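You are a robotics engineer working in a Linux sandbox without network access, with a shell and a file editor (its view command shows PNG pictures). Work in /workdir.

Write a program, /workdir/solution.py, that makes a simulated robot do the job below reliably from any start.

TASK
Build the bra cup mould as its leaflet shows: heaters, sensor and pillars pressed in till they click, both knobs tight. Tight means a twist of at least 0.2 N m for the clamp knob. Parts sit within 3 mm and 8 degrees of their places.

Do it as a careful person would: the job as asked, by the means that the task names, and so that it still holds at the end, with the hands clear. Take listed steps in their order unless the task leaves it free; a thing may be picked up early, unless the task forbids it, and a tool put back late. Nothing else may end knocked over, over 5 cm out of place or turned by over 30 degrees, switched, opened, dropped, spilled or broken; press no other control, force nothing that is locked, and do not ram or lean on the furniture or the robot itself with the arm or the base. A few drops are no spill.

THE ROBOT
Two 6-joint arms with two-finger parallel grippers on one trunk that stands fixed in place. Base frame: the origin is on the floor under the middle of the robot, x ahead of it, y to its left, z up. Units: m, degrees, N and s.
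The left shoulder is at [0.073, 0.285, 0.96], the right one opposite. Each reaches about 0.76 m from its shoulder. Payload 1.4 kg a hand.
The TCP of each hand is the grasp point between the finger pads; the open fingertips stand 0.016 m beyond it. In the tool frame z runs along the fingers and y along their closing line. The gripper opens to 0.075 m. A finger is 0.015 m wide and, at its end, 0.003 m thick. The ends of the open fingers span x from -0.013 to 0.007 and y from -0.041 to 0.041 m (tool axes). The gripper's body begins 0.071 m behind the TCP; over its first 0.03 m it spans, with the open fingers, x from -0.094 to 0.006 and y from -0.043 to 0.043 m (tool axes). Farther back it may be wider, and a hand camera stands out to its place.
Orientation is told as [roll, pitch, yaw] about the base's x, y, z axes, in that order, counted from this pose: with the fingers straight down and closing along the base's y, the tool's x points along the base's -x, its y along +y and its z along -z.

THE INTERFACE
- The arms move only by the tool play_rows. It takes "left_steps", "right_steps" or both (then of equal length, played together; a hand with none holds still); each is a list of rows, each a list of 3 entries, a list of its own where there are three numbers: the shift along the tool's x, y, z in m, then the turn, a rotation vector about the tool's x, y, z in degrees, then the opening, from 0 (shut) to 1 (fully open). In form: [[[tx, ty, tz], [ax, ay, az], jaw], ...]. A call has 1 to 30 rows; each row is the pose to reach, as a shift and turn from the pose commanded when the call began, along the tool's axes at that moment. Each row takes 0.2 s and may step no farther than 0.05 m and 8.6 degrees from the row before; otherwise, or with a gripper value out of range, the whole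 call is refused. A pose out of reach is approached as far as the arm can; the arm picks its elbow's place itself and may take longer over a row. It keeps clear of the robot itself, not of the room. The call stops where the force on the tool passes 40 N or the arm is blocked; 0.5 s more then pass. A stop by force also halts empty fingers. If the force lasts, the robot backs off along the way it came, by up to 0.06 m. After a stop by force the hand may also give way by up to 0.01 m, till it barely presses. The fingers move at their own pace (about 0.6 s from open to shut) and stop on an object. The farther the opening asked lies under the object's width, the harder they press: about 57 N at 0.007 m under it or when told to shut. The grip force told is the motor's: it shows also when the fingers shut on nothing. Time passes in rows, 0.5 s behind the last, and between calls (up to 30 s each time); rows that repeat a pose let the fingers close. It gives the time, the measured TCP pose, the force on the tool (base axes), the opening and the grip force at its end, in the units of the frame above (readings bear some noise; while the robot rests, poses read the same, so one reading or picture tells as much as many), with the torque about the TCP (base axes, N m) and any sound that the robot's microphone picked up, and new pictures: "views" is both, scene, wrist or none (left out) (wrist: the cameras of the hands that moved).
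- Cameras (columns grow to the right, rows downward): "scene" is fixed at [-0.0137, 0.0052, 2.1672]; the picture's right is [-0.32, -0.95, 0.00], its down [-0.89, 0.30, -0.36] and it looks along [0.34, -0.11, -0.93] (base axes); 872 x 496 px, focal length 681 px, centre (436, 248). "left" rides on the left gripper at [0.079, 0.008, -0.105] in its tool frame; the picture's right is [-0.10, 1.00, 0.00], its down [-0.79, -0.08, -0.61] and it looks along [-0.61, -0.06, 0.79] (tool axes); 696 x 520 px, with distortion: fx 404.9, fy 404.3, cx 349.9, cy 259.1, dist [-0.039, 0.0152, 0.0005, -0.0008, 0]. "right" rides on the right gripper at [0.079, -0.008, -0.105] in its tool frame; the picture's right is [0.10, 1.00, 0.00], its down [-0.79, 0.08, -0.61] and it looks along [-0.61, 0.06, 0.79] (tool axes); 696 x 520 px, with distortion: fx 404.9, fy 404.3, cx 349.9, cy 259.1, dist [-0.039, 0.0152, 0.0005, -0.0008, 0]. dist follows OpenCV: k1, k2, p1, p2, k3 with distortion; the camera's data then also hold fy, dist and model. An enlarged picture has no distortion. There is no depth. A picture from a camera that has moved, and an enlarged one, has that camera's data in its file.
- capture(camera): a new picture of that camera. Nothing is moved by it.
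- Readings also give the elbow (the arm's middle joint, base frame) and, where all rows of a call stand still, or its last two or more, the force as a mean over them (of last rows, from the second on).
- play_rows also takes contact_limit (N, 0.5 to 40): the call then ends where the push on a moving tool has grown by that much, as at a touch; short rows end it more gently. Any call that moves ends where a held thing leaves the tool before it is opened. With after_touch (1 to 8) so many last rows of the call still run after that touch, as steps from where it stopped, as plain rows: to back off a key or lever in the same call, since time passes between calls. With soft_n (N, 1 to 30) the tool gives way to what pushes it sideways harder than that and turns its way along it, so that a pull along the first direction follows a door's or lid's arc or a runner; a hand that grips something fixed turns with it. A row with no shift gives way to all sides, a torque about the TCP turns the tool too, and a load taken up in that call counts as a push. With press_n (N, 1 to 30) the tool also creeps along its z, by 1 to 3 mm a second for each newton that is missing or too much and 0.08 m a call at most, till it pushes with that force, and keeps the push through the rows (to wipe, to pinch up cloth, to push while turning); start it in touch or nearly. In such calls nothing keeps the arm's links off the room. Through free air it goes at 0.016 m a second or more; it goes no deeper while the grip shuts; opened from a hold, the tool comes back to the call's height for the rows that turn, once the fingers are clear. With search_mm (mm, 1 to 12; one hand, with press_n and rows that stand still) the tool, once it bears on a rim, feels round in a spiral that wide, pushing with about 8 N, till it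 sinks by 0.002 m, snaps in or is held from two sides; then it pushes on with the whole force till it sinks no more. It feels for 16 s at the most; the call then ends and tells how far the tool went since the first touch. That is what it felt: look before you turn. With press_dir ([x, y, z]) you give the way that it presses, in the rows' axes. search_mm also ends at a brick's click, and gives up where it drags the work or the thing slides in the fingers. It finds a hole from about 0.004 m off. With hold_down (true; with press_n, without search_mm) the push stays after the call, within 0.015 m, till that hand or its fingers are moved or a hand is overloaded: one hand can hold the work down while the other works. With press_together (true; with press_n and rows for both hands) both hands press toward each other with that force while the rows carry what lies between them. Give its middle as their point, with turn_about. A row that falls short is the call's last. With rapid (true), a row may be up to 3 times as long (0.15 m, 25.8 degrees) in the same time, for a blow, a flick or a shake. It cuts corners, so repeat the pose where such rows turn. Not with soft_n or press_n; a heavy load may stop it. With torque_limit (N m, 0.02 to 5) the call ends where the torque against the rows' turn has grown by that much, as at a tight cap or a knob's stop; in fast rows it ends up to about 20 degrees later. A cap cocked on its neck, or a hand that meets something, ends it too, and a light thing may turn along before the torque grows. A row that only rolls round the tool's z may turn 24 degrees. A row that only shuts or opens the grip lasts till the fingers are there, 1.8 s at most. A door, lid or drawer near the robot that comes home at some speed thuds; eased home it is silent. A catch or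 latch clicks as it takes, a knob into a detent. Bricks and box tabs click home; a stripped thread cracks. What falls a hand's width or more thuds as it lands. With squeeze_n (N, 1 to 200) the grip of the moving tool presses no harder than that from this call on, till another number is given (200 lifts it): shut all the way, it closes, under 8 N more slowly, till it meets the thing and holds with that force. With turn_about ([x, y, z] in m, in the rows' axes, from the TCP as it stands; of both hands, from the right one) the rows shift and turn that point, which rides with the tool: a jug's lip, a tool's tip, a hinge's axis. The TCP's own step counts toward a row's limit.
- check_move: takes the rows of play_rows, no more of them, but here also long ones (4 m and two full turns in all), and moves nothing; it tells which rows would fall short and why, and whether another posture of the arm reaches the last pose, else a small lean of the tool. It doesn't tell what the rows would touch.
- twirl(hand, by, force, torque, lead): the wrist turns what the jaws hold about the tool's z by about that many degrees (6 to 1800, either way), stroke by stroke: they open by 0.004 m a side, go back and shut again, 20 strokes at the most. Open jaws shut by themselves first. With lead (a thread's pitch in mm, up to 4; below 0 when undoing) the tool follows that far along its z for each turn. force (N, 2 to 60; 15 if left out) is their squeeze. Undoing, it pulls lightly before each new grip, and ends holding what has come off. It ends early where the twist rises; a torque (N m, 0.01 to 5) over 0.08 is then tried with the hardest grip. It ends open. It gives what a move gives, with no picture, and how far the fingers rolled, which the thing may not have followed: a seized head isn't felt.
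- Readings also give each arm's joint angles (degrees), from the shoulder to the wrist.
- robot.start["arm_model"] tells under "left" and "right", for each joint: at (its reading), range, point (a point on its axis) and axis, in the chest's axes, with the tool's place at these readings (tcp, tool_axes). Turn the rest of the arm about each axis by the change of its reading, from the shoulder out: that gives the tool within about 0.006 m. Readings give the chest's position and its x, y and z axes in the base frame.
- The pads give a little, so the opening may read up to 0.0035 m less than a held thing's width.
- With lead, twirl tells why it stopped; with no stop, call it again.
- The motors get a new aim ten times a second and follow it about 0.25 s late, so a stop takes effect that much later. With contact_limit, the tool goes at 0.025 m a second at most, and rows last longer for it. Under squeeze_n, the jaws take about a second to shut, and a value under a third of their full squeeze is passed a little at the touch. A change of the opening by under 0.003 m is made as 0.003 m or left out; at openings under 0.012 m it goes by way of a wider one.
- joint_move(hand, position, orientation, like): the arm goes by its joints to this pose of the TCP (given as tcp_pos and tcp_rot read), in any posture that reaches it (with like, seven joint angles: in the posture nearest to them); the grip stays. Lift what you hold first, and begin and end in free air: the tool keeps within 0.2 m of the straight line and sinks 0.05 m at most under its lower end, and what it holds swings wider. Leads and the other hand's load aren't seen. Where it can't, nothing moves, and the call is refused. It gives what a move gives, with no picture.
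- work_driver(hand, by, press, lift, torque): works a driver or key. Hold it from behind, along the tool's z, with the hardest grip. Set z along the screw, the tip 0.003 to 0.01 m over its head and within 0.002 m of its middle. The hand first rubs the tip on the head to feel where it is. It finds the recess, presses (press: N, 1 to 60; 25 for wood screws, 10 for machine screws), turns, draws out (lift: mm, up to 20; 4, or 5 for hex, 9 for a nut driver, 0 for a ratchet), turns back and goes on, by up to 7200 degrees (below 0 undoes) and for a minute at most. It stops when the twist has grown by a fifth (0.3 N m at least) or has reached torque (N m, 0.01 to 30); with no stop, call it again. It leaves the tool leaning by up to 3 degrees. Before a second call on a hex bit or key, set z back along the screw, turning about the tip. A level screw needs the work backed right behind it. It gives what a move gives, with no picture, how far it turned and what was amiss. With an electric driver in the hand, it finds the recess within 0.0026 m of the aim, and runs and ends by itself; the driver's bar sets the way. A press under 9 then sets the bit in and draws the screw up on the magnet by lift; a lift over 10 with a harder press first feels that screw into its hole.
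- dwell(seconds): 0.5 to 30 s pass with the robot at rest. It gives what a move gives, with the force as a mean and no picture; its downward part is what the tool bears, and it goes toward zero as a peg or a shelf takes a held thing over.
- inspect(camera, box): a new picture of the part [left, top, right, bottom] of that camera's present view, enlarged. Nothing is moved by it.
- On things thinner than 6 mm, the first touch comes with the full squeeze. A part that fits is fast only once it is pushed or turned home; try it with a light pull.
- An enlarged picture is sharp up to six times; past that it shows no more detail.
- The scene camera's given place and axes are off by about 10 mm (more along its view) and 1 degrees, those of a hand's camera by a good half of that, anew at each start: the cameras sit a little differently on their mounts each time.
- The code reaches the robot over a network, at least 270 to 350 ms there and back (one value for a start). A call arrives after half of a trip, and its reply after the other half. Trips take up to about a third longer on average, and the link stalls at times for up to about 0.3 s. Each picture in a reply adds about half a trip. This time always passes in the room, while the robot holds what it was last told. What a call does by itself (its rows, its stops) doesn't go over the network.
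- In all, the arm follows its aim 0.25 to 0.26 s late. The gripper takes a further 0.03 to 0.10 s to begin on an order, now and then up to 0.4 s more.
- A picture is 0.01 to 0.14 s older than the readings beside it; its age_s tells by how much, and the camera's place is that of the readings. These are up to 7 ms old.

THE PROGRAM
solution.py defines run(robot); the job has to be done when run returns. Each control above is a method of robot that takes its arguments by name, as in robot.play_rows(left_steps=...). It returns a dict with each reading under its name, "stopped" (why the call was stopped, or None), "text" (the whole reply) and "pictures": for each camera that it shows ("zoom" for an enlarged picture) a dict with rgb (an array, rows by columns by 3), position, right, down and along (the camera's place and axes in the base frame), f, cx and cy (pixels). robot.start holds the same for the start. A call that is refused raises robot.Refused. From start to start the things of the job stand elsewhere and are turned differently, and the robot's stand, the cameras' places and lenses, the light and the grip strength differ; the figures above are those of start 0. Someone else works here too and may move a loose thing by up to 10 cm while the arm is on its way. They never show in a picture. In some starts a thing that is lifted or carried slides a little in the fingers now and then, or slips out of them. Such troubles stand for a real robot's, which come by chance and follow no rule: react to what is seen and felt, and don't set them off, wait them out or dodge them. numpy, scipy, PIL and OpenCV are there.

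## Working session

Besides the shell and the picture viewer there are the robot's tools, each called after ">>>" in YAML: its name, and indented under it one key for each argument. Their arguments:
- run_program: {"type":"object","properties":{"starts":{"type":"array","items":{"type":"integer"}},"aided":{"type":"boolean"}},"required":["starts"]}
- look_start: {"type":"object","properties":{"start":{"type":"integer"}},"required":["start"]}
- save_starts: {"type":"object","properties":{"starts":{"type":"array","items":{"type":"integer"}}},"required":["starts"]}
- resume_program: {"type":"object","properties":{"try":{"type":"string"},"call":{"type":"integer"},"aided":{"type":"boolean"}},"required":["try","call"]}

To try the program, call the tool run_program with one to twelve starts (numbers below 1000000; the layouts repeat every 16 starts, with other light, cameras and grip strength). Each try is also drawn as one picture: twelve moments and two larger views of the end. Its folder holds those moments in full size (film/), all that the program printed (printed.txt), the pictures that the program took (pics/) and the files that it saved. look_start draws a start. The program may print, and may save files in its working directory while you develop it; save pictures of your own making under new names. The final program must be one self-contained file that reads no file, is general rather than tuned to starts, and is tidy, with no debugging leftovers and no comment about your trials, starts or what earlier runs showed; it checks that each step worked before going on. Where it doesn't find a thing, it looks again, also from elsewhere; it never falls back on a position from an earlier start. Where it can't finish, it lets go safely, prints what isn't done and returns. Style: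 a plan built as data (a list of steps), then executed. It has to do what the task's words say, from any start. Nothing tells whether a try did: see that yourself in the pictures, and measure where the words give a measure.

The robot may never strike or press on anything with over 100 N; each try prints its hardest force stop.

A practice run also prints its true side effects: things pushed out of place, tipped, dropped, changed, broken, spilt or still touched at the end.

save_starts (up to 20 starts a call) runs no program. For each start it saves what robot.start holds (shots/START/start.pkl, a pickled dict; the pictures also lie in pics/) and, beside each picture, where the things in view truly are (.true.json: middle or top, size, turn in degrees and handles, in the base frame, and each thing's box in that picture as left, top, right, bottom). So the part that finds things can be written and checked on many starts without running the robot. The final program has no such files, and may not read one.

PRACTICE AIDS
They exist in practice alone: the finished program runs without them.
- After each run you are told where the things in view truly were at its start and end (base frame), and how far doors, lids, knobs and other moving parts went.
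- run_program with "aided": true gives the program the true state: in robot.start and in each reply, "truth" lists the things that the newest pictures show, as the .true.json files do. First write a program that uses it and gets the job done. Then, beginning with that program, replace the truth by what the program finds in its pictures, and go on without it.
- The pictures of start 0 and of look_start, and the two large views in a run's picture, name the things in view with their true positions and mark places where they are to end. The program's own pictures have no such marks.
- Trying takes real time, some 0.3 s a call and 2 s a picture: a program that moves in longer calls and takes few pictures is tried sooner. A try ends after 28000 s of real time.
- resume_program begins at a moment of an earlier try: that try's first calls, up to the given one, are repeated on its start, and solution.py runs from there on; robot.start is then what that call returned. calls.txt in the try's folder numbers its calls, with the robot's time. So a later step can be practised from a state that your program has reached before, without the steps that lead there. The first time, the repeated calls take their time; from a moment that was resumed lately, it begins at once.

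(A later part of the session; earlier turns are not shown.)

>>> run_program:
  starts: [0,1,2,3,4,5,6,7]
  aided: true

```text
start 0: the program ran to its end; ended at 19 s after 13 calls; force stops 0; side effects: none; picture: runs/009_start0/film.png
truly, at the start (base frame, m): die spring middle [0.323, -0.084, 0.763], turned 53.0 degrees; die spring middle [0.608, -0.129, 0.763], turned -62.0 degrees; die spring middle [0.396, -0.47, 0.763], turned -11.0 degrees; die spring middle [0.476, -0.676, 0.763], turned 38.0 degrees; cup die middle [0.377, 0.274, 0.769], turned -96.0 degrees; cup die middle [0.336, 0.057, 0.77], turned -179.0 degrees; clamp frame middle [0.55, 0.125, 0.766], turned -90.0 degrees; guide pillar middle [0.573, -0.387, 0.787], turned -100.0 degrees; guide pillar middle [0.565, -0.436, 0.787], turned -100.0 degrees; guide pillar middle [0.557, -0.486, 0.787], turned -100.0 degrees; guide pillar middle [0.548, -0.535, 0.787], turned -100.0 degrees; heater cartridge middle [0.3, -0.511, 0.748], turned -29.0 degrees; heater cartridge middle [0.377, -0.376, 0.748], turned 174.0 degrees; heater cartridge middle [0.748, -0.465, 0.748], turned -130.0 degrees; heater cartridge middle [0.678, -0.613, 0.748], turned 131.0 degrees; heat sensor middle [0.703, -0.492, 0.746], turned 175.0 degrees
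truly, at the end (base frame, m): die spring middle [0.323, -0.084, 0.763], turned 53.0 degrees; die spring middle [0.608, -0.129, 0.763], turned -62.0 degrees; die spring middle [0.396, -0.47, 0.763], turned -11.0 degrees; die spring middle [0.476, -0.676, 0.763], turned 38.0 degrees; cup die middle [0.377, 0.274, 0.769], turned -96.0 degrees; cup die middle [0.336, 0.057, 0.77], turned -179.0 degrees; clamp frame middle [0.55, 0.125, 0.766], turned -90.0 degrees; guide pillar middle [0.573, -0.387, 0.787], turned -100.0 degrees; guide pillar middle [0.565, -0.436, 0.787], turned -100.0 degrees; guide pillar middle [0.557, -0.486, 0.787], turned -100.0 degrees; guide pillar middle [0.548, -0.535, 0.787], turned -100.0 degrees; heater cartridge middle [0.3, -0.511, 0.748], turned -29.0 degrees; heater cartridge middle [0.377, -0.376, 0.748], turned 174.0 degrees; heater cartridge middle [0.748, -0.465, 0.748], turned -130.0 degrees; heater cartridge middle [0.678, -0.613, 0.748], turned 131.0 degrees; heat sensor middle [0.703, -0.492, 0.746], turned 175.0 degrees

start 1: the program ran to its end; ended at 18 s after 13 calls; force stops 0; side effects: none; picture: runs/009_start1/film.png
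truly, at the start (base frame, m): die spring middle [0.42, -0.038, 0.763], turned -19.0 degrees; die spring middle [0.358, 0.065, 0.763], turned 41.0 degrees; die spring middle [0.65, -0.038, 0.763], turned 116.0 degrees; die spring middle [0.44, -0.189, 0.763], turned 126.0 degrees; cup die middle [0.443, 0.443, 0.78], turned -83.0 degrees; cup die middle [0.383, 0.288, 0.77], turned -37.0 degrees; clamp frame middle [0.605, 0.425, 0.766], turned 91.0 degrees; guide pillar middle [0.619, -0.176, 0.787], turned -97.0 degrees; guide pillar middle [0.614, -0.225, 0.787], turned -97.0 degrees; guide pillar middle [0.608, -0.275, 0.787], turned -97.0 degrees; guide pillar middle [0.602, -0.325, 0.787], turned -97.0 degrees; heater cartridge middle [0.598, -0.464, 0.748], turned 153.0 degrees; heater cartridge middle [0.409, 0.018, 0.748], turned -94.0 degrees; heater cartridge middle [0.437, -0.347, 0.748], turned 166.0 degrees; heater cartridge middle [0.482, -0.447, 0.748], turned 16.0 degrees; heat sensor middle [0.391, -0.146, 0.746], turned -62.0 degrees
truly, at the end (base frame, m): die spring middle [0.42, -0.038, 0.763], turned -19.0 degrees; die spring middle [0.358, 0.065, 0.763], turned 41.0 degrees; die spring middle [0.65, -0.038, 0.763], turned 116.0 degrees; die spring middle [0.44, -0.189, 0.763], turned 126.0 degrees; cup die middle [0.443, 0.443, 0.78], turned -83.0 degrees; cup die middle [0.383, 0.288, 0.77], turned -37.0 degrees; clamp frame middle [0.605, 0.425, 0.766], turned 91.0 degrees; guide pillar middle [0.619, -0.176, 0.787], turned -97.0 degrees; guide pillar middle [0.614, -0.225, 0.787], turned -97.0 degrees; guide pillar middle [0.608, -0.275, 0.787], turned -97.0 degrees; guide pillar middle [0.602, -0.325, 0.787], turned -97.0 degrees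; heater cartridge middle [0.598, -0.464, 0.748], turned 153.0 degrees; heater cartridge middle [0.409, 0.018, 0.748], turned -94.0 degrees; heater cartridge middle [0.437, -0.347, 0.748], turned 166.0 degrees; heater cartridge middle [0.482, -0.447, 0.748], turned 16.0 degrees; heat sensor middle [0.391, -0.146, 0.746], turned -62.0 degrees

start 2: the program ran to its end; ended at 17 s after 11 calls; force stops 0; side effects: none; picture: runs/009_start2/film.png
truly, at the start (base frame, m): die spring middle [0.556, -0.452, 0.763], turned 170.0 degrees; die spring middle [0.416, -0.186, 0.763], turned 143.0 degrees; die spring middle [0.435, -0.392, 0.763], turned -4.0 degrees; die spring middle [0.496, -0.411, 0.763], turned 24.0 degrees; cup die middle [0.434, 0.317, 0.77], turned 150.0 degrees; cup die middle [0.413, -0.014, 0.768], turned 91.0 degrees; clamp frame middle [0.732, 0.228, 0.766], turned 2.0 degrees; guide pillar middle [0.702, -0.353, 0.787], turned -91.0 degrees; guide pillar middle [0.701, -0.403, 0.787], turned -91.0 degrees; guide pillar middle [0.701, -0.453, 0.787], turned -91.0 degrees; guide pillar middle [0.7, -0.503, 0.787], turned -91.0 degrees; heater cartridge middle [0.412, -0.136, 0.748], turned 101.0 degrees; heater cartridge middle [0.469, -0.227, 0.748], turned 70.0 degrees; heater cartridge middle [0.492, -0.348, 0.748], turned -63.0 degrees; heater cartridge middle [0.468, -0.611, 0.748], turned 152.0 degrees; heat sensor middle [0.468, -0.501, 0.746], turned -51.0 degrees
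truly, at the end (base frame, m): die spring middle [0.556, -0.452, 0.763], turned 170.0 degrees; die spring middle [0.416, -0.186, 0.763], turned 143.0 degrees; die spring middle [0.435, -0.392, 0.763], turned -4.0 degrees; die spring middle [0.496, -0.411, 0.763], turned 24.0 degrees; cup die middle [0.434, 0.317, 0.77], turned 150.0 degrees; cup die middle [0.413, -0.014, 0.768], turned 91.0 degrees; clamp frame middle [0.732, 0.228, 0.766], turned 2.0 degrees; guide pillar middle [0.702, -0.353, 0.787], turned -91.0 degrees; guide pillar middle [0.701, -0.403, 0.787], turned -91.0 degrees; guide pillar middle [0.701, -0.453, 0.787], turned -91.0 degrees; guide pillar middle [0.7, -0.503, 0.787], turned -91.0 degrees; heater cartridge middle [0.412, -0.136, 0.748], turned 101.0 degrees; heater cartridge middle [0.469, -0.227, 0.748], turned 70.0 degrees; heater cartridge middle [0.492, -0.348, 0.748], turned -63.0 degrees; heater cartridge middle [0.468, -0.611, 0.748], turned 152.0 degrees; heat sensor middle [0.468, -0.501, 0.746], turned -51.0 degrees

start 3: the program ran to its end; ended at 18 s after 11 calls; force stops 0; side effects: none; picture: runs/009_start3/film.png
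truly, at the start (base frame, m): die spring middle [0.426, -0.501, 0.763], turned 33.0 degrees; die spring middle [0.356, -0.33, 0.763], turned 55.0 degrees; die spring middle [0.696, -0.52, 0.763], turned -4.0 degrees; die spring middle [0.383, -0.251, 0.763], turned 96.0 degrees; cup die middle [0.327, 0.232, 0.78], turned -92.0 degrees; cup die middle [0.323, 0.092, 0.78], turned -92.0 degrees; clamp frame middle [0.591, 0.331, 0.766], turned -21.0 degrees; guide pillar middle [0.58, -0.285, 0.787], turned -90.0 degrees; guide pillar middle [0.58, -0.335, 0.787], turned -90.0 degrees; guide pillar middle [0.58, -0.385, 0.787], turned -90.0 degrees; guide pillar middle [0.58, -0.435, 0.787], turned -90.0 degrees; heater cartridge middle [0.443, -0.435, 0.748], turned -171.0 degrees; heater cartridge middle [0.373, -0.077, 0.748], turned 149.0 degrees; heater cartridge middle [0.733, -0.447, 0.748], turned 133.0 degrees; heater cartridge middle [0.675, -0.323, 0.748], turned 5.0 degrees; heat sensor middle [0.325, -0.458, 0.746], turned 55.0 degrees
truly, at the end (base frame, m): die spring middle [0.426, -0.501, 0.763], turned 33.0 degrees; die spring middle [0.356, -0.33, 0.763], turned 55.0 degrees; die spring middle [0.696, -0.52, 0.763], turned -4.0 degrees; die spring middle [0.383, -0.251, 0.763], turned 96.0 degrees; cup die middle [0.327, 0.232, 0.78], turned -92.0 degrees; cup die middle [0.323, 0.092, 0.78], turned -92.0 degrees; clamp frame middle [0.591, 0.331, 0.766], turned -21.0 degrees; guide pillar middle [0.58, -0.285, 0.787], turned -90.0 degrees; guide pillar middle [0.58, -0.335, 0.787], turned -90.0 degrees; guide pillar middle [0.58, -0.385, 0.787], turned -90.0 degrees; guide pillar middle [0.58, -0.435, 0.787], turned -90.0 degrees; heater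 cartridge middle [0.443, -0.435, 0.748], turned -171.0 degrees; heater cartridge middle [0.373, -0.077, 0.748], turned 149.0 degrees; heater cartridge middle [0.733, -0.447, 0.748], turned 133.0 degrees; heater cartridge middle [0.675, -0.323, 0.748], turned 5.0 degrees; heat sensor middle [0.325, -0.458, 0.746], turned 55.0 degrees

start 4: the program ran to its end; ended at 18 s after 13 calls; force stops 0; side effects: none; picture: runs/009_start4/film.png
truly, at the start (base frame, m): die spring middle [0.439, 0.056, 0.763], turned -74.0 degrees; die spring middle [0.415, -0.511, 0.763], turned 80.0 degrees; die spring middle [0.395, -0.224, 0.763], turned 32.0 degrees; die spring middle [0.421, -0.344, 0.763], turned 166.0 degrees; cup die middle [0.491, 0.339, 0.78], turned -102.0 degrees; cup die middle [0.463, 0.202, 0.78], turned -102.0 degrees; clamp frame middle [0.65, 0.275, 0.766], turned -90.0 degrees; guide pillar middle [0.687, -0.231, 0.787], turned -101.0 degrees; guide pillar middle [0.678, -0.28, 0.787], turned -101.0 degrees; guide pillar middle [0.668, -0.329, 0.787], turned -101.0 degrees; guide pillar middle [0.658, -0.379, 0.787], turned -101.0 degrees; heater cartridge middle [0.422, -0.017, 0.748], turned 154.0 degrees; heater cartridge middle [0.505, -0.429, 0.748], turned -115.0 degrees; heater cartridge middle [0.471, -0.341, 0.748], turned -44.0 degrees; heater cartridge middle [0.462, -0.282, 0.748], turned 67.0 degrees; heat sensor middle [0.525, -0.52, 0.746], turned -85.0 degrees
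truly, at the end (base frame, m): die spring middle [0.439, 0.056, 0.763], turned -74.0 degrees; die spring middle [0.415, -0.511, 0.763], turned 80.0 degrees; die spring middle [0.395, -0.224, 0.763], turned 32.0 degrees; die spring middle [0.421, -0.344, 0.763], turned 166.0 degrees; cup die middle [0.491, 0.339, 0.78], turned -102.0 degrees; cup die middle [0.463, 0.202, 0.78], turned -102.0 degrees; clamp frame middle [0.65, 0.275, 0.766], turned -90.0 degrees; guide pillar middle [0.687, -0.231, 0.787], turned -101.0 degrees; guide pillar middle [0.678, -0.28, 0.787], turned -101.0 degrees; guide pillar middle [0.668, -0.329, 0.787], turned -101.0 degrees; guide pillar middle [0.658, -0.379, 0.787], turned -101.0 degrees; heater cartridge middle [0.422, -0.017, 0.748], turned 154.0 degrees; heater cartridge middle [0.505, -0.429, 0.748], turned -115.0 degrees; heater cartridge middle [0.471, -0.341, 0.748], turned -44.0 degrees; heater cartridge middle [0.462, -0.282, 0.748], turned 67.0 degrees; heat sensor middle [0.525, -0.52, 0.746], turned -85.0 degrees

start 5: the program ran to its end; ended at 19 s after 15 calls; force stops 0; side effects: none; picture: runs/009_start5/film.png
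truly, at the start (base frame, m): die spring middle [0.351, -0.407, 0.763], turned 136.0 degrees; die spring middle [0.598, -0.678, 0.763], turned 114.0 degrees; die spring middle [0.369, -0.175, 0.763], turned 51.0 degrees; die spring middle [0.371, -0.499, 0.763], turned -9.0 degrees; cup die middle [0.311, 0.242, 0.77], turned 72.0 degrees; cup die middle [0.3, 0.021, 0.771], turned -23.0 degrees; clamp frame middle [0.572, 0.223, 0.765], turned 83.0 degrees; guide pillar middle [0.542, -0.405, 0.787], turned -89.0 degrees; guide pillar middle [0.542, -0.455, 0.787], turned -89.0 degrees; guide pillar middle [0.542, -0.505, 0.787], turned -89.0 degrees; guide pillar middle [0.543, -0.555, 0.787], turned -89.0 degrees; heater cartridge middle [0.409, -0.531, 0.748], turned 5.0 degrees; heater cartridge middle [0.342, -0.455, 0.748], turned 108.0 degrees; heater cartridge middle [0.333, -0.254, 0.748], turned -146.0 degrees; heater cartridge middle [0.304, -0.322, 0.748], turned -135.0 degrees; heat sensor middle [0.38, -0.64, 0.746], turned 4.0 degrees
truly, at the end (base frame, m): die spring middle [0.351, -0.407, 0.763], turned 136.0 degrees; die spring middle [0.598, -0.678, 0.763], turned 114.0 degrees; die spring middle [0.369, -0.175, 0.763], turned 51.0 degrees; die spring middle [0.371, -0.499, 0.763], turned -9.0 degrees; cup die middle [0.311, 0.242, 0.77], turned 72.0 degrees; cup die middle [0.3, 0.021, 0.771], turned -23.0 degrees; clamp frame middle [0.572, 0.223, 0.765], turned 83.0 degrees; guide pillar middle [0.542, -0.405, 0.787], turned -89.0 degrees; guide pillar middle [0.542, -0.455, 0.787], turned -89.0 degrees; guide pillar middle [0.542, -0.505, 0.787], turned -89.0 degrees; guide pillar middle [0.543, -0.555, 0.787], turned -89.0 degrees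; heater cartridge middle [0.409, -0.531, 0.748], turned 5.0 degrees; heater cartridge middle [0.342, -0.455, 0.748], turned 108.0 degrees; heater cartridge middle [0.333, -0.254, 0.748], turned -146.0 degrees; heater cartridge middle [0.304, -0.322, 0.748], turned -135.0 degrees; heat sensor middle [0.38, -0.64, 0.746], turned 4.0 degrees

start 6: the program ran to its end; ended at 18 s after 13 calls; force stops 0; side effects: none; picture: runs/009_start6/film.png
truly, at the start (base frame, m): die spring middle [0.336, -0.289, 0.763], turned 168.0 degrees; die spring middle [0.269, -0.31, 0.763], turned -16.0 degrees; die spring middle [0.282, 0.018, 0.763], turned 12.0 degrees; die spring middle [0.483, -0.552, 0.763], turned 78.0 degrees; cup die middle [0.324, 0.423, 0.77], turned 8.0 degrees; cup die middle [0.324, 0.188, 0.78], turned -83.0 degrees; clamp frame middle [0.566, 0.376, 0.766], turned -17.0 degrees; guide pillar middle [0.495, -0.238, 0.787], turned -97.0 degrees; guide pillar middle [0.489, -0.288, 0.787], turned -97.0 degrees; guide pillar middle [0.482, -0.337, 0.787], turned -97.0 degrees; guide pillar middle [0.476, -0.387, 0.787], turned -97.0 degrees; heater cartridge middle [0.241, -0.254, 0.748], turned 41.0 degrees; heater cartridge middle [0.648, -0.284, 0.748], turned 3.0 degrees; heater cartridge middle [0.283, -0.047, 0.748], turned -167.0 degrees; heater cartridge middle [0.315, -0.108, 0.748], turned 149.0 degrees; heat sensor middle [0.588, -0.283, 0.746], turned -47.0 degrees
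truly, at the end (base frame, m): die spring middle [0.336, -0.289, 0.763], turned 168.0 degrees; die spring middle [0.269, -0.31, 0.763], turned -16.0 degrees; die spring middle [0.282, 0.018, 0.763], turned 12.0 degrees; die spring middle [0.483, -0.552, 0.763], turned 78.0 degrees; cup die middle [0.324, 0.423, 0.77], turned 8.0 degrees; cup die middle [0.324, 0.188, 0.78], turned -83.0 degrees; clamp frame middle [0.566, 0.376, 0.766], turned -17.0 degrees; guide pillar middle [0.495, -0.238, 0.787], turned -97.0 degrees; guide pillar middle [0.489, -0.288, 0.787], turned -97.0 degrees; guide pillar middle [0.482, -0.337, 0.787], turned -97.0 degrees; guide pillar middle [0.476, -0.387, 0.787], turned -97.0 degrees; heater cartridge middle [0.241, -0.254, 0.748], turned 41.0 degrees; heater cartridge middle [0.648, -0.284, 0.748], turned 3.0 degrees; heater cartridge middle [0.283, -0.047, 0.748], turned -167.0 degrees; heater cartridge middle [0.315, -0.108, 0.748], turned 149.0 degrees; heat sensor middle [0.588, -0.283, 0.746], turned -47.0 degrees

start 7: the program ran to its end; ended at 19 s after 13 calls; force stops 0; side effects: none; picture: runs/009_start7/film.png
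truly, at the start (base frame, m): die spring middle [0.313, 0.048, 0.763], turned 141.0 degrees; die spring middle [0.405, -0.295, 0.763], turned 14.0 degrees; die spring middle [0.284, -0.163, 0.763], turned -179.0 degrees; die spring middle [0.645, -0.401, 0.763], turned -31.0 degrees; cup die middle [0.3, 0.312, 0.78], turned -91.0 degrees; cup die middle [0.298, 0.172, 0.78], turned -91.0 degrees; clamp frame middle [0.508, 0.321, 0.766], turned -3.0 degrees; guide pillar middle [0.53, -0.285, 0.787], turned -90.0 degrees; guide pillar middle [0.53, -0.335, 0.787], turned -90.0 degrees; guide pillar middle [0.53, -0.385, 0.787], turned -90.0 degrees; guide pillar middle [0.53, -0.435, 0.787], turned -90.0 degrees; heater cartridge middle [0.239, -0.182, 0.748], turned -175.0 degrees; heater cartridge middle [0.315, -0.239, 0.748], turned -28.0 degrees; heater cartridge middle [0.551, -0.144, 0.748], turned -16.0 degrees; heater cartridge middle [0.32, -0.394, 0.748], turned 114.0 degrees; heat sensor middle [0.599, -0.486, 0.746], turned -145.0 degrees
truly, at the end (base frame, m): die spring middle [0.313, 0.048, 0.763], turned 141.0 degrees; die spring middle [0.405, -0.295, 0.763], turned 14.0 degrees; die spring middle [0.284, -0.163, 0.763], turned -179.0 degrees; die spring middle [0.645, -0.401, 0.763], turned -31.0 degrees; cup die middle [0.3, 0.312, 0.78], turned -91.0 degrees; cup die middle [0.298, 0.172, 0.78], turned -91.0 degrees; clamp frame middle [0.508, 0.321, 0.766], turned -3.0 degrees; guide pillar middle [0.53, -0.285, 0.787], turned -90.0 degrees; guide pillar middle [0.53, -0.335, 0.787], turned -90.0 degrees; guide pillar middle [0.53, -0.385, 0.787], turned -90.0 degrees; guide pillar middle [0.53, -0.435, 0.787], turned -90.0 degrees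; heater cartridge middle [0.239, -0.182, 0.748], turned -175.0 degrees; heater cartridge middle [0.315, -0.239, 0.748], turned -28.0 degrees; heater cartridge middle [0.551, -0.144, 0.748], turned -16.0 degrees; heater cartridge middle [0.32, -0.394, 0.748], turned 114.0 degrees; heat sensor middle [0.599, -0.486, 0.746], turned -145.0 degrees
```

>>> run_program:
  starts: [8,9,10,11,12,13,14,15]
  aided: true

```text
start 8: the program ran to its end; ended at 18 s after 13 calls; force stops 0; side effects: none; picture: runs/010_start8/film.png
truly, at the start (base frame, m): die spring middle [0.658, -0.437, 0.763], turned -73.0 degrees; die spring middle [0.329, 0.086, 0.763], turned 64.0 degrees; die spring middle [0.345, -0.052, 0.763], turned -165.0 degrees; die spring middle [0.378, -0.414, 0.763], turned 5.0 degrees; cup die middle [0.295, 0.561, 0.77], turned -159.0 degrees; cup die middle [0.334, 0.222, 0.77], turned 6.0 degrees; clamp frame middle [0.533, 0.364, 0.766], turned -90.0 degrees; guide pillar middle [0.58, -0.135, 0.787], turned -90.0 degrees; guide pillar middle [0.58, -0.185, 0.787], turned -90.0 degrees; guide pillar middle [0.58, -0.235, 0.787], turned -90.0 degrees; guide pillar middle [0.58, -0.285, 0.787], turned -90.0 degrees; heater cartridge middle [0.697, -0.195, 0.748], turned -139.0 degrees; heater cartridge middle [0.62, -0.139, 0.748], turned -8.0 degrees; heater cartridge middle [0.365, -0.352, 0.748], turned 175.0 degrees; heater cartridge middle [0.43, -0.124, 0.748], turned -159.0 degrees; heat sensor middle [0.417, -0.182, 0.746], turned -110.0 degrees
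truly, at the end (base frame, m): die spring middle [0.658, -0.437, 0.763], turned -73.0 degrees; die spring middle [0.329, 0.086, 0.763], turned 64.0 degrees; die spring middle [0.345, -0.052, 0.763], turned -165.0 degrees; die spring middle [0.378, -0.414, 0.763], turned 5.0 degrees; cup die middle [0.295, 0.561, 0.77], turned -159.0 degrees; cup die middle [0.334, 0.222, 0.77], turned 6.0 degrees; clamp frame middle [0.533, 0.364, 0.766], turned -90.0 degrees; guide pillar middle [0.58, -0.135, 0.787], turned -90.0 degrees; guide pillar middle [0.58, -0.185, 0.787], turned -90.0 degrees; guide pillar middle [0.58, -0.235, 0.787], turned -90.0 degrees; guide pillar middle [0.58, -0.285, 0.787], turned -90.0 degrees; heater cartridge middle [0.697, -0.195, 0.748], turned -139.0 degrees; heater cartridge middle [0.62, -0.139, 0.748], turned -8.0 degrees; heater cartridge middle [0.365, -0.352, 0.748], turned 175.0 degrees; heater cartridge middle [0.43, -0.124, 0.748], turned -159.0 degrees; heat sensor middle [0.417, -0.182, 0.746], turned -110.0 degrees

start 9: the program ran to its end; ended at 19 s after 14 calls; force stops 0; side effects: none; picture: runs/010_start9/film.png
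truly, at the start (base frame, m): die spring middle [0.448, -0.502, 0.763], turned 6.0 degrees; die spring middle [0.424, -0.321, 0.763], turned 25.0 degrees; die spring middle [0.752, -0.446, 0.763], turned 146.0 degrees; die spring middle [0.415, -0.66, 0.763], turned 41.0 degrees; cup die middle [0.405, 0.244, 0.77], turned -40.0 degrees; cup die middle [0.469, 0.091, 0.78], turned -94.0 degrees; clamp frame middle [0.637, 0.13, 0.766], turned -95.0 degrees; guide pillar middle [0.67, -0.374, 0.787], turned -89.0 degrees; guide pillar middle [0.671, -0.424, 0.787], turned -89.0 degrees; guide pillar middle [0.672, -0.474, 0.787], turned -89.0 degrees; guide pillar middle [0.673, -0.524, 0.787], turned -89.0 degrees; heater cartridge middle [0.449, -0.46, 0.748], turned 72.0 degrees; heater cartridge middle [0.527, -0.561, 0.748], turned -63.0 degrees; heater cartridge middle [0.434, -0.599, 0.748], turned -152.0 degrees; heater cartridge middle [0.721, -0.385, 0.748], turned 158.0 degrees; heat sensor middle [0.515, -0.478, 0.746], turned -20.0 degrees
truly, at the end (base frame, m): die spring middle [0.448, -0.502, 0.763], turned 6.0 degrees; die spring middle [0.424, -0.321, 0.763], turned 25.0 degrees; die spring middle [0.752, -0.446, 0.763], turned 146.0 degrees; die spring middle [0.415, -0.66, 0.763], turned 41.0 degrees; cup die middle [0.405, 0.244, 0.77], turned -40.0 degrees; cup die middle [0.469, 0.091, 0.78], turned -94.0 degrees; clamp frame middle [0.637, 0.13, 0.766], turned -95.0 degrees; guide pillar middle [0.67, -0.374, 0.787], turned -89.0 degrees; guide pillar middle [0.671, -0.424, 0.787], turned -89.0 degrees; guide pillar middle [0.672, -0.474, 0.787], turned -89.0 degrees; guide pillar middle [0.673, -0.524, 0.787], turned -89.0 degrees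; heater cartridge middle [0.449, -0.46, 0.748], turned 72.0 degrees; heater cartridge middle [0.527, -0.561, 0.748], turned -63.0 degrees; heater cartridge middle [0.434, -0.599, 0.748], turned -152.0 degrees; heater cartridge middle [0.721, -0.385, 0.748], turned 158.0 degrees; heat sensor middle [0.515, -0.478, 0.746], turned -20.0 degrees

start 10: the program ran to its end; ended at 19 s after 13 calls; force stops 0; side effects: none; picture: runs/010_start10/film.png
truly, at the start (base frame, m): die spring middle [0.641, -0.46, 0.763], turned 113.0 degrees; die spring middle [0.272, -0.397, 0.763], turned 110.0 degrees; die spring middle [0.279, -0.195, 0.763], turned 133.0 degrees; die spring middle [0.316, -0.355, 0.763], turned 108.0 degrees; cup die middle [0.323, 0.36, 0.77], turned 60.0 degrees; cup die middle [0.266, -0.027, 0.768], turned -106.0 degrees; clamp frame middle [0.486, 0.26, 0.766], turned -86.0 degrees; guide pillar middle [0.499, -0.272, 0.787], turned -83.0 degrees; guide pillar middle [0.505, -0.322, 0.787], turned -83.0 degrees; guide pillar middle [0.511, -0.372, 0.787], turned -83.0 degrees; guide pillar middle [0.516, -0.421, 0.787], turned -83.0 degrees; heater cartridge middle [0.404, -0.386, 0.748], turned -175.0 degrees; heater cartridge middle [0.364, -0.285, 0.748], turned -48.0 degrees; heater cartridge middle [0.249, -0.13, 0.748], turned -156.0 degrees; heater cartridge middle [0.606, -0.381, 0.748], turned 12.0 degrees; heat sensor middle [0.584, -0.552, 0.746], turned 101.0 degrees
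truly, at the end (base frame, m): die spring middle [0.641, -0.46, 0.763], turned 113.0 degrees; die spring middle [0.272, -0.397, 0.763], turned 110.0 degrees; die spring middle [0.279, -0.195, 0.763], turned 133.0 degrees; die spring middle [0.316, -0.355, 0.763], turned 108.0 degrees; cup die middle [0.323, 0.36, 0.77], turned 60.0 degrees; cup die middle [0.266, -0.027, 0.768], turned -106.0 degrees; clamp frame middle [0.486, 0.26, 0.766], turned -86.0 degrees; guide pillar middle [0.499, -0.272, 0.787], turned -83.0 degrees; guide pillar middle [0.505, -0.322, 0.787], turned -83.0 degrees; guide pillar middle [0.511, -0.372, 0.787], turned -83.0 degrees; guide pillar middle [0.516, -0.421, 0.787], turned -83.0 degrees; heater cartridge middle [0.404, -0.386, 0.748], turned -175.0 degrees; heater cartridge middle [0.364, -0.285, 0.748], turned -48.0 degrees; heater cartridge middle [0.249, -0.13, 0.748], turned -156.0 degrees; heater cartridge middle [0.606, -0.381, 0.748], turned 12.0 degrees; heat sensor middle [0.584, -0.552, 0.746], turned 101.0 degrees

start 11: the program ran to its end; ended at 19 s after 13 calls; force stops 0; side effects: none; picture: runs/010_start11/film.png
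truly, at the start (base frame, m): die spring middle [0.359, -0.219, 0.763], turned -40.0 degrees; die spring middle [0.264, -0.188, 0.763], turned 155.0 degrees; die spring middle [0.354, -0.049, 0.763], turned 101.0 degrees; die spring middle [0.685, -0.268, 0.763], turned 27.0 degrees; cup die middle [0.33, 0.476, 0.769], turned -172.0 degrees; cup die middle [0.32, 0.063, 0.768], turned -117.0 degrees; clamp frame middle [0.526, 0.367, 0.766], turned -95.0 degrees; guide pillar middle [0.58, -0.185, 0.787], turned -90.0 degrees; guide pillar middle [0.58, -0.235, 0.787], turned -90.0 degrees; guide pillar middle [0.58, -0.285, 0.787], turned -90.0 degrees; guide pillar middle [0.58, -0.335, 0.787], turned -90.0 degrees; heater cartridge middle [0.443, -0.387, 0.748], turned 126.0 degrees; heater cartridge middle [0.421, -0.243, 0.748], turned 40.0 degrees; heater cartridge middle [0.51, -0.422, 0.748], turned -87.0 degrees; heater cartridge middle [0.653, -0.209, 0.748], turned 176.0 degrees; heat sensor middle [0.305, -0.272, 0.746], turned 9.0 degrees
truly, at the end (base frame, m): die spring middle [0.359, -0.219, 0.763], turned -40.0 degrees; die spring middle [0.264, -0.188, 0.763], turned 155.0 degrees; die spring middle [0.354, -0.049, 0.763], turned 101.0 degrees; die spring middle [0.685, -0.268, 0.763], turned 27.0 degrees; cup die middle [0.33, 0.476, 0.769], turned -172.0 degrees; cup die middle [0.32, 0.063, 0.768], turned -117.0 degrees; clamp frame middle [0.526, 0.367, 0.766], turned -95.0 degrees; guide pillar middle [0.58, -0.185, 0.787], turned -90.0 degrees; guide pillar middle [0.58, -0.235, 0.787], turned -90.0 degrees; guide pillar middle [0.58, -0.285, 0.787], turned -90.0 degrees; guide pillar middle [0.58, -0.335, 0.787], turned -90.0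 degrees; heater cartridge middle [0.443, -0.387, 0.748], turned 126.0 degrees; heater cartridge middle [0.421, -0.243, 0.748], turned 40.0 degrees; heater cartridge middle [0.51, -0.422, 0.748], turned -87.0 degrees; heater cartridge middle [0.653, -0.209, 0.748], turned 176.0 degrees; heat sensor middle [0.305, -0.272, 0.746], turned 9.0 degrees

start 12: the program ran to its end; ended at 20 s after 15 calls; force stops 0; side effects: none; picture: runs/010_start12/film.png
truly, at the start (base frame, m): die spring middle [0.303, -0.01, 0.763], turned 175.0 degrees; die spring middle [0.425, -0.278, 0.763], turned 94.0 degrees; die spring middle [0.435, -0.367, 0.763], turned -43.0 degrees; die spring middle [0.409, -0.497, 0.763], turned -153.0 degrees; cup die middle [0.338, 0.331, 0.78], turned -84.0 degrees; cup die middle [0.354, 0.192, 0.78], turned -84.0 degrees; clamp frame middle [0.582, 0.326, 0.765], turned -168.0 degrees; guide pillar middle [0.588, -0.276, 0.787], turned -91.0 degrees; guide pillar middle [0.587, -0.326, 0.787], turned -91.0 degrees; guide pillar middle [0.586, -0.376, 0.787], turned -91.0 degrees; guide pillar middle [0.585, -0.426, 0.787], turned -91.0 degrees; heater cartridge middle [0.374, -0.56, 0.748], turned 110.0 degrees; heater cartridge middle [0.329, -0.468, 0.748], turned 58.0 degrees; heater cartridge middle [0.731, -0.404, 0.748], turned 117.0 degrees; heater cartridge middle [0.378, -0.335, 0.748], turned 63.0 degrees; heat sensor middle [0.567, -0.535, 0.746], turned 103.0 degrees
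truly, at the end (base frame, m): die spring middle [0.303, -0.01, 0.763], turned 175.0 degrees; die spring middle [0.425, -0.278, 0.763], turned 94.0 degrees; die spring middle [0.435, -0.367, 0.763], turned -43.0 degrees; die spring middle [0.409, -0.497, 0.763], turned -153.0 degrees; cup die middle [0.338, 0.331, 0.78], turned -84.0 degrees; cup die middle [0.354, 0.192, 0.78], turned -84.0 degrees; clamp frame middle [0.582, 0.326, 0.765], turned -168.0 degrees; guide pillar middle [0.588, -0.276, 0.787], turned -91.0 degrees; guide pillar middle [0.587, -0.326, 0.787], turned -91.0 degrees; guide pillar middle [0.586, -0.376, 0.787], turned -91.0 degrees; guide pillar middle [0.585, -0.426, 0.787], turned -91.0 degrees; heater cartridge middle [0.374, -0.56, 0.748], turned 110.0 degrees; heater cartridge middle [0.329, -0.468, 0.748], turned 58.0 degrees; heater cartridge middle [0.731, -0.404, 0.748], turned 117.0 degrees; heater cartridge middle [0.378, -0.335, 0.748], turned 63.0 degrees; heat sensor middle [0.567, -0.535, 0.746], turned 103.0 degrees

start 13: the program ran to its end; ended at 18 s after 13 calls; force stops 0; side effects: none; picture: runs/010_start13/film.png
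truly, at the start (base frame, m): die spring middle [0.342, -0.397, 0.763], turned -179.0 degrees; die spring middle [0.613, -0.398, 0.763], turned 108.0 degrees; die spring middle [0.263, -0.427, 0.763], turned -54.0 degrees; die spring middle [0.378, -0.316, 0.763], turned 125.0 degrees; cup die middle [0.254, 0.343, 0.771], turned 87.0 degrees; cup die middle [0.267, 0.024, 0.768], turned -114.0 degrees; clamp frame middle [0.474, 0.259, 0.766], turned -94.0 degrees; guide pillar middle [0.524, -0.282, 0.787], turned -90.0 degrees; guide pillar middle [0.524, -0.332, 0.787], turned -90.0 degrees; guide pillar middle [0.524, -0.382, 0.787], turned -90.0 degrees; guide pillar middle [0.525, -0.432, 0.787], turned -90.0 degrees; heater cartridge middle [0.343, -0.444, 0.748], turned -104.0 degrees; heater cartridge middle [0.309, -0.107, 0.748], turned -39.0 degrees; heater cartridge middle [0.51, -0.56, 0.748], turned 134.0 degrees; heater cartridge middle [0.324, -0.243, 0.748], turned 158.0 degrees; heat sensor middle [0.676, -0.402, 0.746], turned -30.0 degrees
truly, at the end (base frame, m): die spring middle [0.342, -0.397, 0.763], turned -179.0 degrees; die spring middle [0.613, -0.398, 0.763], turned 108.0 degrees; die spring middle [0.263, -0.427, 0.763], turned -54.0 degrees; die spring middle [0.378, -0.316, 0.763], turned 125.0 degrees; cup die middle [0.254, 0.343, 0.771], turned 87.0 degrees; cup die middle [0.267, 0.024, 0.768], turned -114.0 degrees; clamp frame middle [0.474, 0.259, 0.766], turned -94.0 degrees; guide pillar middle [0.524, -0.282, 0.787], turned -90.0 degrees; guide pillar middle [0.524, -0.332, 0.787], turned -90.0 degrees; guide pillar middle [0.524, -0.382, 0.787], turned -90.0 degrees; guide pillar middle [0.525, -0.432, 0.787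], turned -90.0 degrees; heater cartridge middle [0.343, -0.444, 0.748], turned -104.0 degrees; heater cartridge middle [0.309, -0.107, 0.748], turned -39.0 degrees; heater cartridge middle [0.51, -0.56, 0.748], turned 134.0 degrees; heater cartridge middle [0.324, -0.243, 0.748], turned 158.0 degrees; heat sensor middle [0.676, -0.402, 0.746], turned -30.0 degrees

start 14: the program ran to its end; ended at 17 s after 12 calls; force stops 0; side effects: none; picture: runs/010_start14/film.png
truly, at the start (base frame, m): die spring middle [0.432, -0.051, 0.763], turned 165.0 degrees; die spring middle [0.761, -0.318, 0.763], turned 148.0 degrees; die spring middle [0.412, -0.474, 0.763], turned -124.0 degrees; die spring middle [0.417, -0.285, 0.763], turned 143.0 degrees; cup die middle [0.489, 0.411, 0.77], turned -179.0 degrees; cup die middle [0.395, 0.148, 0.771], turned 39.0 degrees; clamp frame middle [0.65, 0.275, 0.766], turned -90.0 degrees; guide pillar middle [0.68, -0.235, 0.787], turned -90.0 degrees; guide pillar middle [0.68, -0.285, 0.787], turned -90.0 degrees; guide pillar middle [0.68, -0.335, 0.787], turned -90.0 degrees; guide pillar middle [0.68, -0.385, 0.787], turned -90.0 degrees; heater cartridge middle [0.402, -0.139, 0.748], turned 69.0 degrees; heater cartridge middle [0.479, -0.313, 0.748], turned 98.0 degrees; heater cartridge middle [0.512, -0.556, 0.748], turned 178.0 degrees; heater cartridge middle [0.46, -0.194, 0.748], turned 175.0 degrees; heat sensor middle [0.532, -0.323, 0.746], turned -164.0 degrees
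truly, at the end (base frame, m): die spring middle [0.432, -0.051, 0.763], turned 165.0 degrees; die spring middle [0.761, -0.318, 0.763], turned 148.0 degrees; die spring middle [0.412, -0.474, 0.763], turned -124.0 degrees; die spring middle [0.417, -0.285, 0.763], turned 143.0 degrees; cup die middle [0.489, 0.411, 0.77], turned -179.0 degrees; cup die middle [0.395, 0.148, 0.771], turned 39.0 degrees; clamp frame middle [0.65, 0.275, 0.766], turned -90.0 degrees; guide pillar middle [0.68, -0.235, 0.787], turned -90.0 degrees; guide pillar middle [0.68, -0.285, 0.787], turned -90.0 degrees; guide pillar middle [0.68, -0.335, 0.787], turned -90.0 degrees; guide pillar middle [0.68, -0.385, 0.787], turned -90.0 degrees; heater cartridge middle [0.402, -0.139, 0.748], turned 69.0 degrees; heater cartridge middle [0.479, -0.313, 0.748], turned 98.0 degrees; heater cartridge middle [0.512, -0.556, 0.748], turned 178.0 degrees; heater cartridge middle [0.46, -0.194, 0.748], turned 175.0 degrees; heat sensor middle [0.532, -0.323, 0.746], turned -164.0 degrees

start 15: the program ran to its end; ended at 17 s after 11 calls; force stops 0; side effects: none; picture: runs/010_start15/film.png
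truly, at the start (base frame, m): die spring middle [0.671, -0.299, 0.763], turned -81.0 degrees; die spring middle [0.288, 0.031, 0.763], turned 11.0 degrees; die spring middle [0.253, -0.095, 0.763], turned 34.0 degrees; die spring middle [0.607, -0.3, 0.763], turned 176.0 degrees; cup die middle [0.247, 0.439, 0.77], turned -141.0 degrees; cup die middle [0.237, 0.125, 0.769], turned -80.0 degrees; clamp frame middle [0.519, 0.364, 0.766], turned -1.0 degrees; guide pillar middle [0.53, -0.185, 0.787], turned -90.0 degrees; guide pillar middle [0.53, -0.235, 0.787], turned -90.0 degrees; guide pillar middle [0.53, -0.285, 0.787], turned -90.0 degrees; guide pillar middle [0.53, -0.335, 0.787], turned -90.0 degrees; heater cartridge middle [0.557, -0.068, 0.748], turned -153.0 degrees; heater cartridge middle [0.365, -0.474, 0.748], turned 31.0 degrees; heater cartridge middle [0.368, -0.319, 0.748], turned -109.0 degrees; heater cartridge middle [0.615, -0.446, 0.748], turned 166.0 degrees; heat sensor middle [0.508, -0.144, 0.746], turned -133.0 degrees
truly, at the end (base frame, m): die spring middle [0.671, -0.299, 0.763], turned -81.0 degrees; die spring middle [0.288, 0.031, 0.763], turned 11.0 degrees; die spring middle [0.253, -0.095, 0.763], turned 34.0 degrees; die spring middle [0.607, -0.3, 0.763], turned 176.0 degrees; cup die middle [0.247, 0.439, 0.77], turned -141.0 degrees; cup die middle [0.237, 0.125, 0.769], turned -80.0 degrees; clamp frame middle [0.519, 0.364, 0.766], turned -1.0 degrees; guide pillar middle [0.53, -0.185, 0.787], turned -90.0 degrees; guide pillar middle [0.53, -0.235, 0.787], turned -90.0 degrees; guide pillar middle [0.53, -0.285, 0.787], turned -90.0 degrees; guide pillar middle [0.53, -0.335, 0.787], turned -90.0 degrees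; heater cartridge middle [0.557, -0.068, 0.748], turned -153.0 degrees; heater cartridge middle [0.365, -0.474, 0.748], turned 31.0 degrees; heater cartridge middle [0.368, -0.319, 0.748], turned -109.0 degrees; heater cartridge middle [0.615, -0.446, 0.748], turned 166.0 degrees; heat sensor middle [0.508, -0.144, 0.746], turned -133.0 degrees
```

```bash
cd /workdir; ls; ls dev tmp runs
```

```text
dev
pics
runs
shots
solution.py
start0
tmp
dev:
__pycache__
calib.py
dry.py
exp_survey.py
kin.py
lab.py
mont.py
vis0.py

runs:
002_start0
003_start13
004_start13
005_start13
006_start11
007_start13
007_start29
007_start45
008_start13
008_start29
008_start45
009_start0
009_start1
009_start2
009_start3
009_start4
009_start5
009_start6
009_start7
010_start10
010_start11
010_start12
010_start13
010_start14
010_start15
010_start8
010_start9

tmp:
cams.py
dump.py
fit.py
fit2.py
log.pkl
m.png
m0.png
m1.png
m2.png
m3.png
t.py
z0.png
z1.png
```

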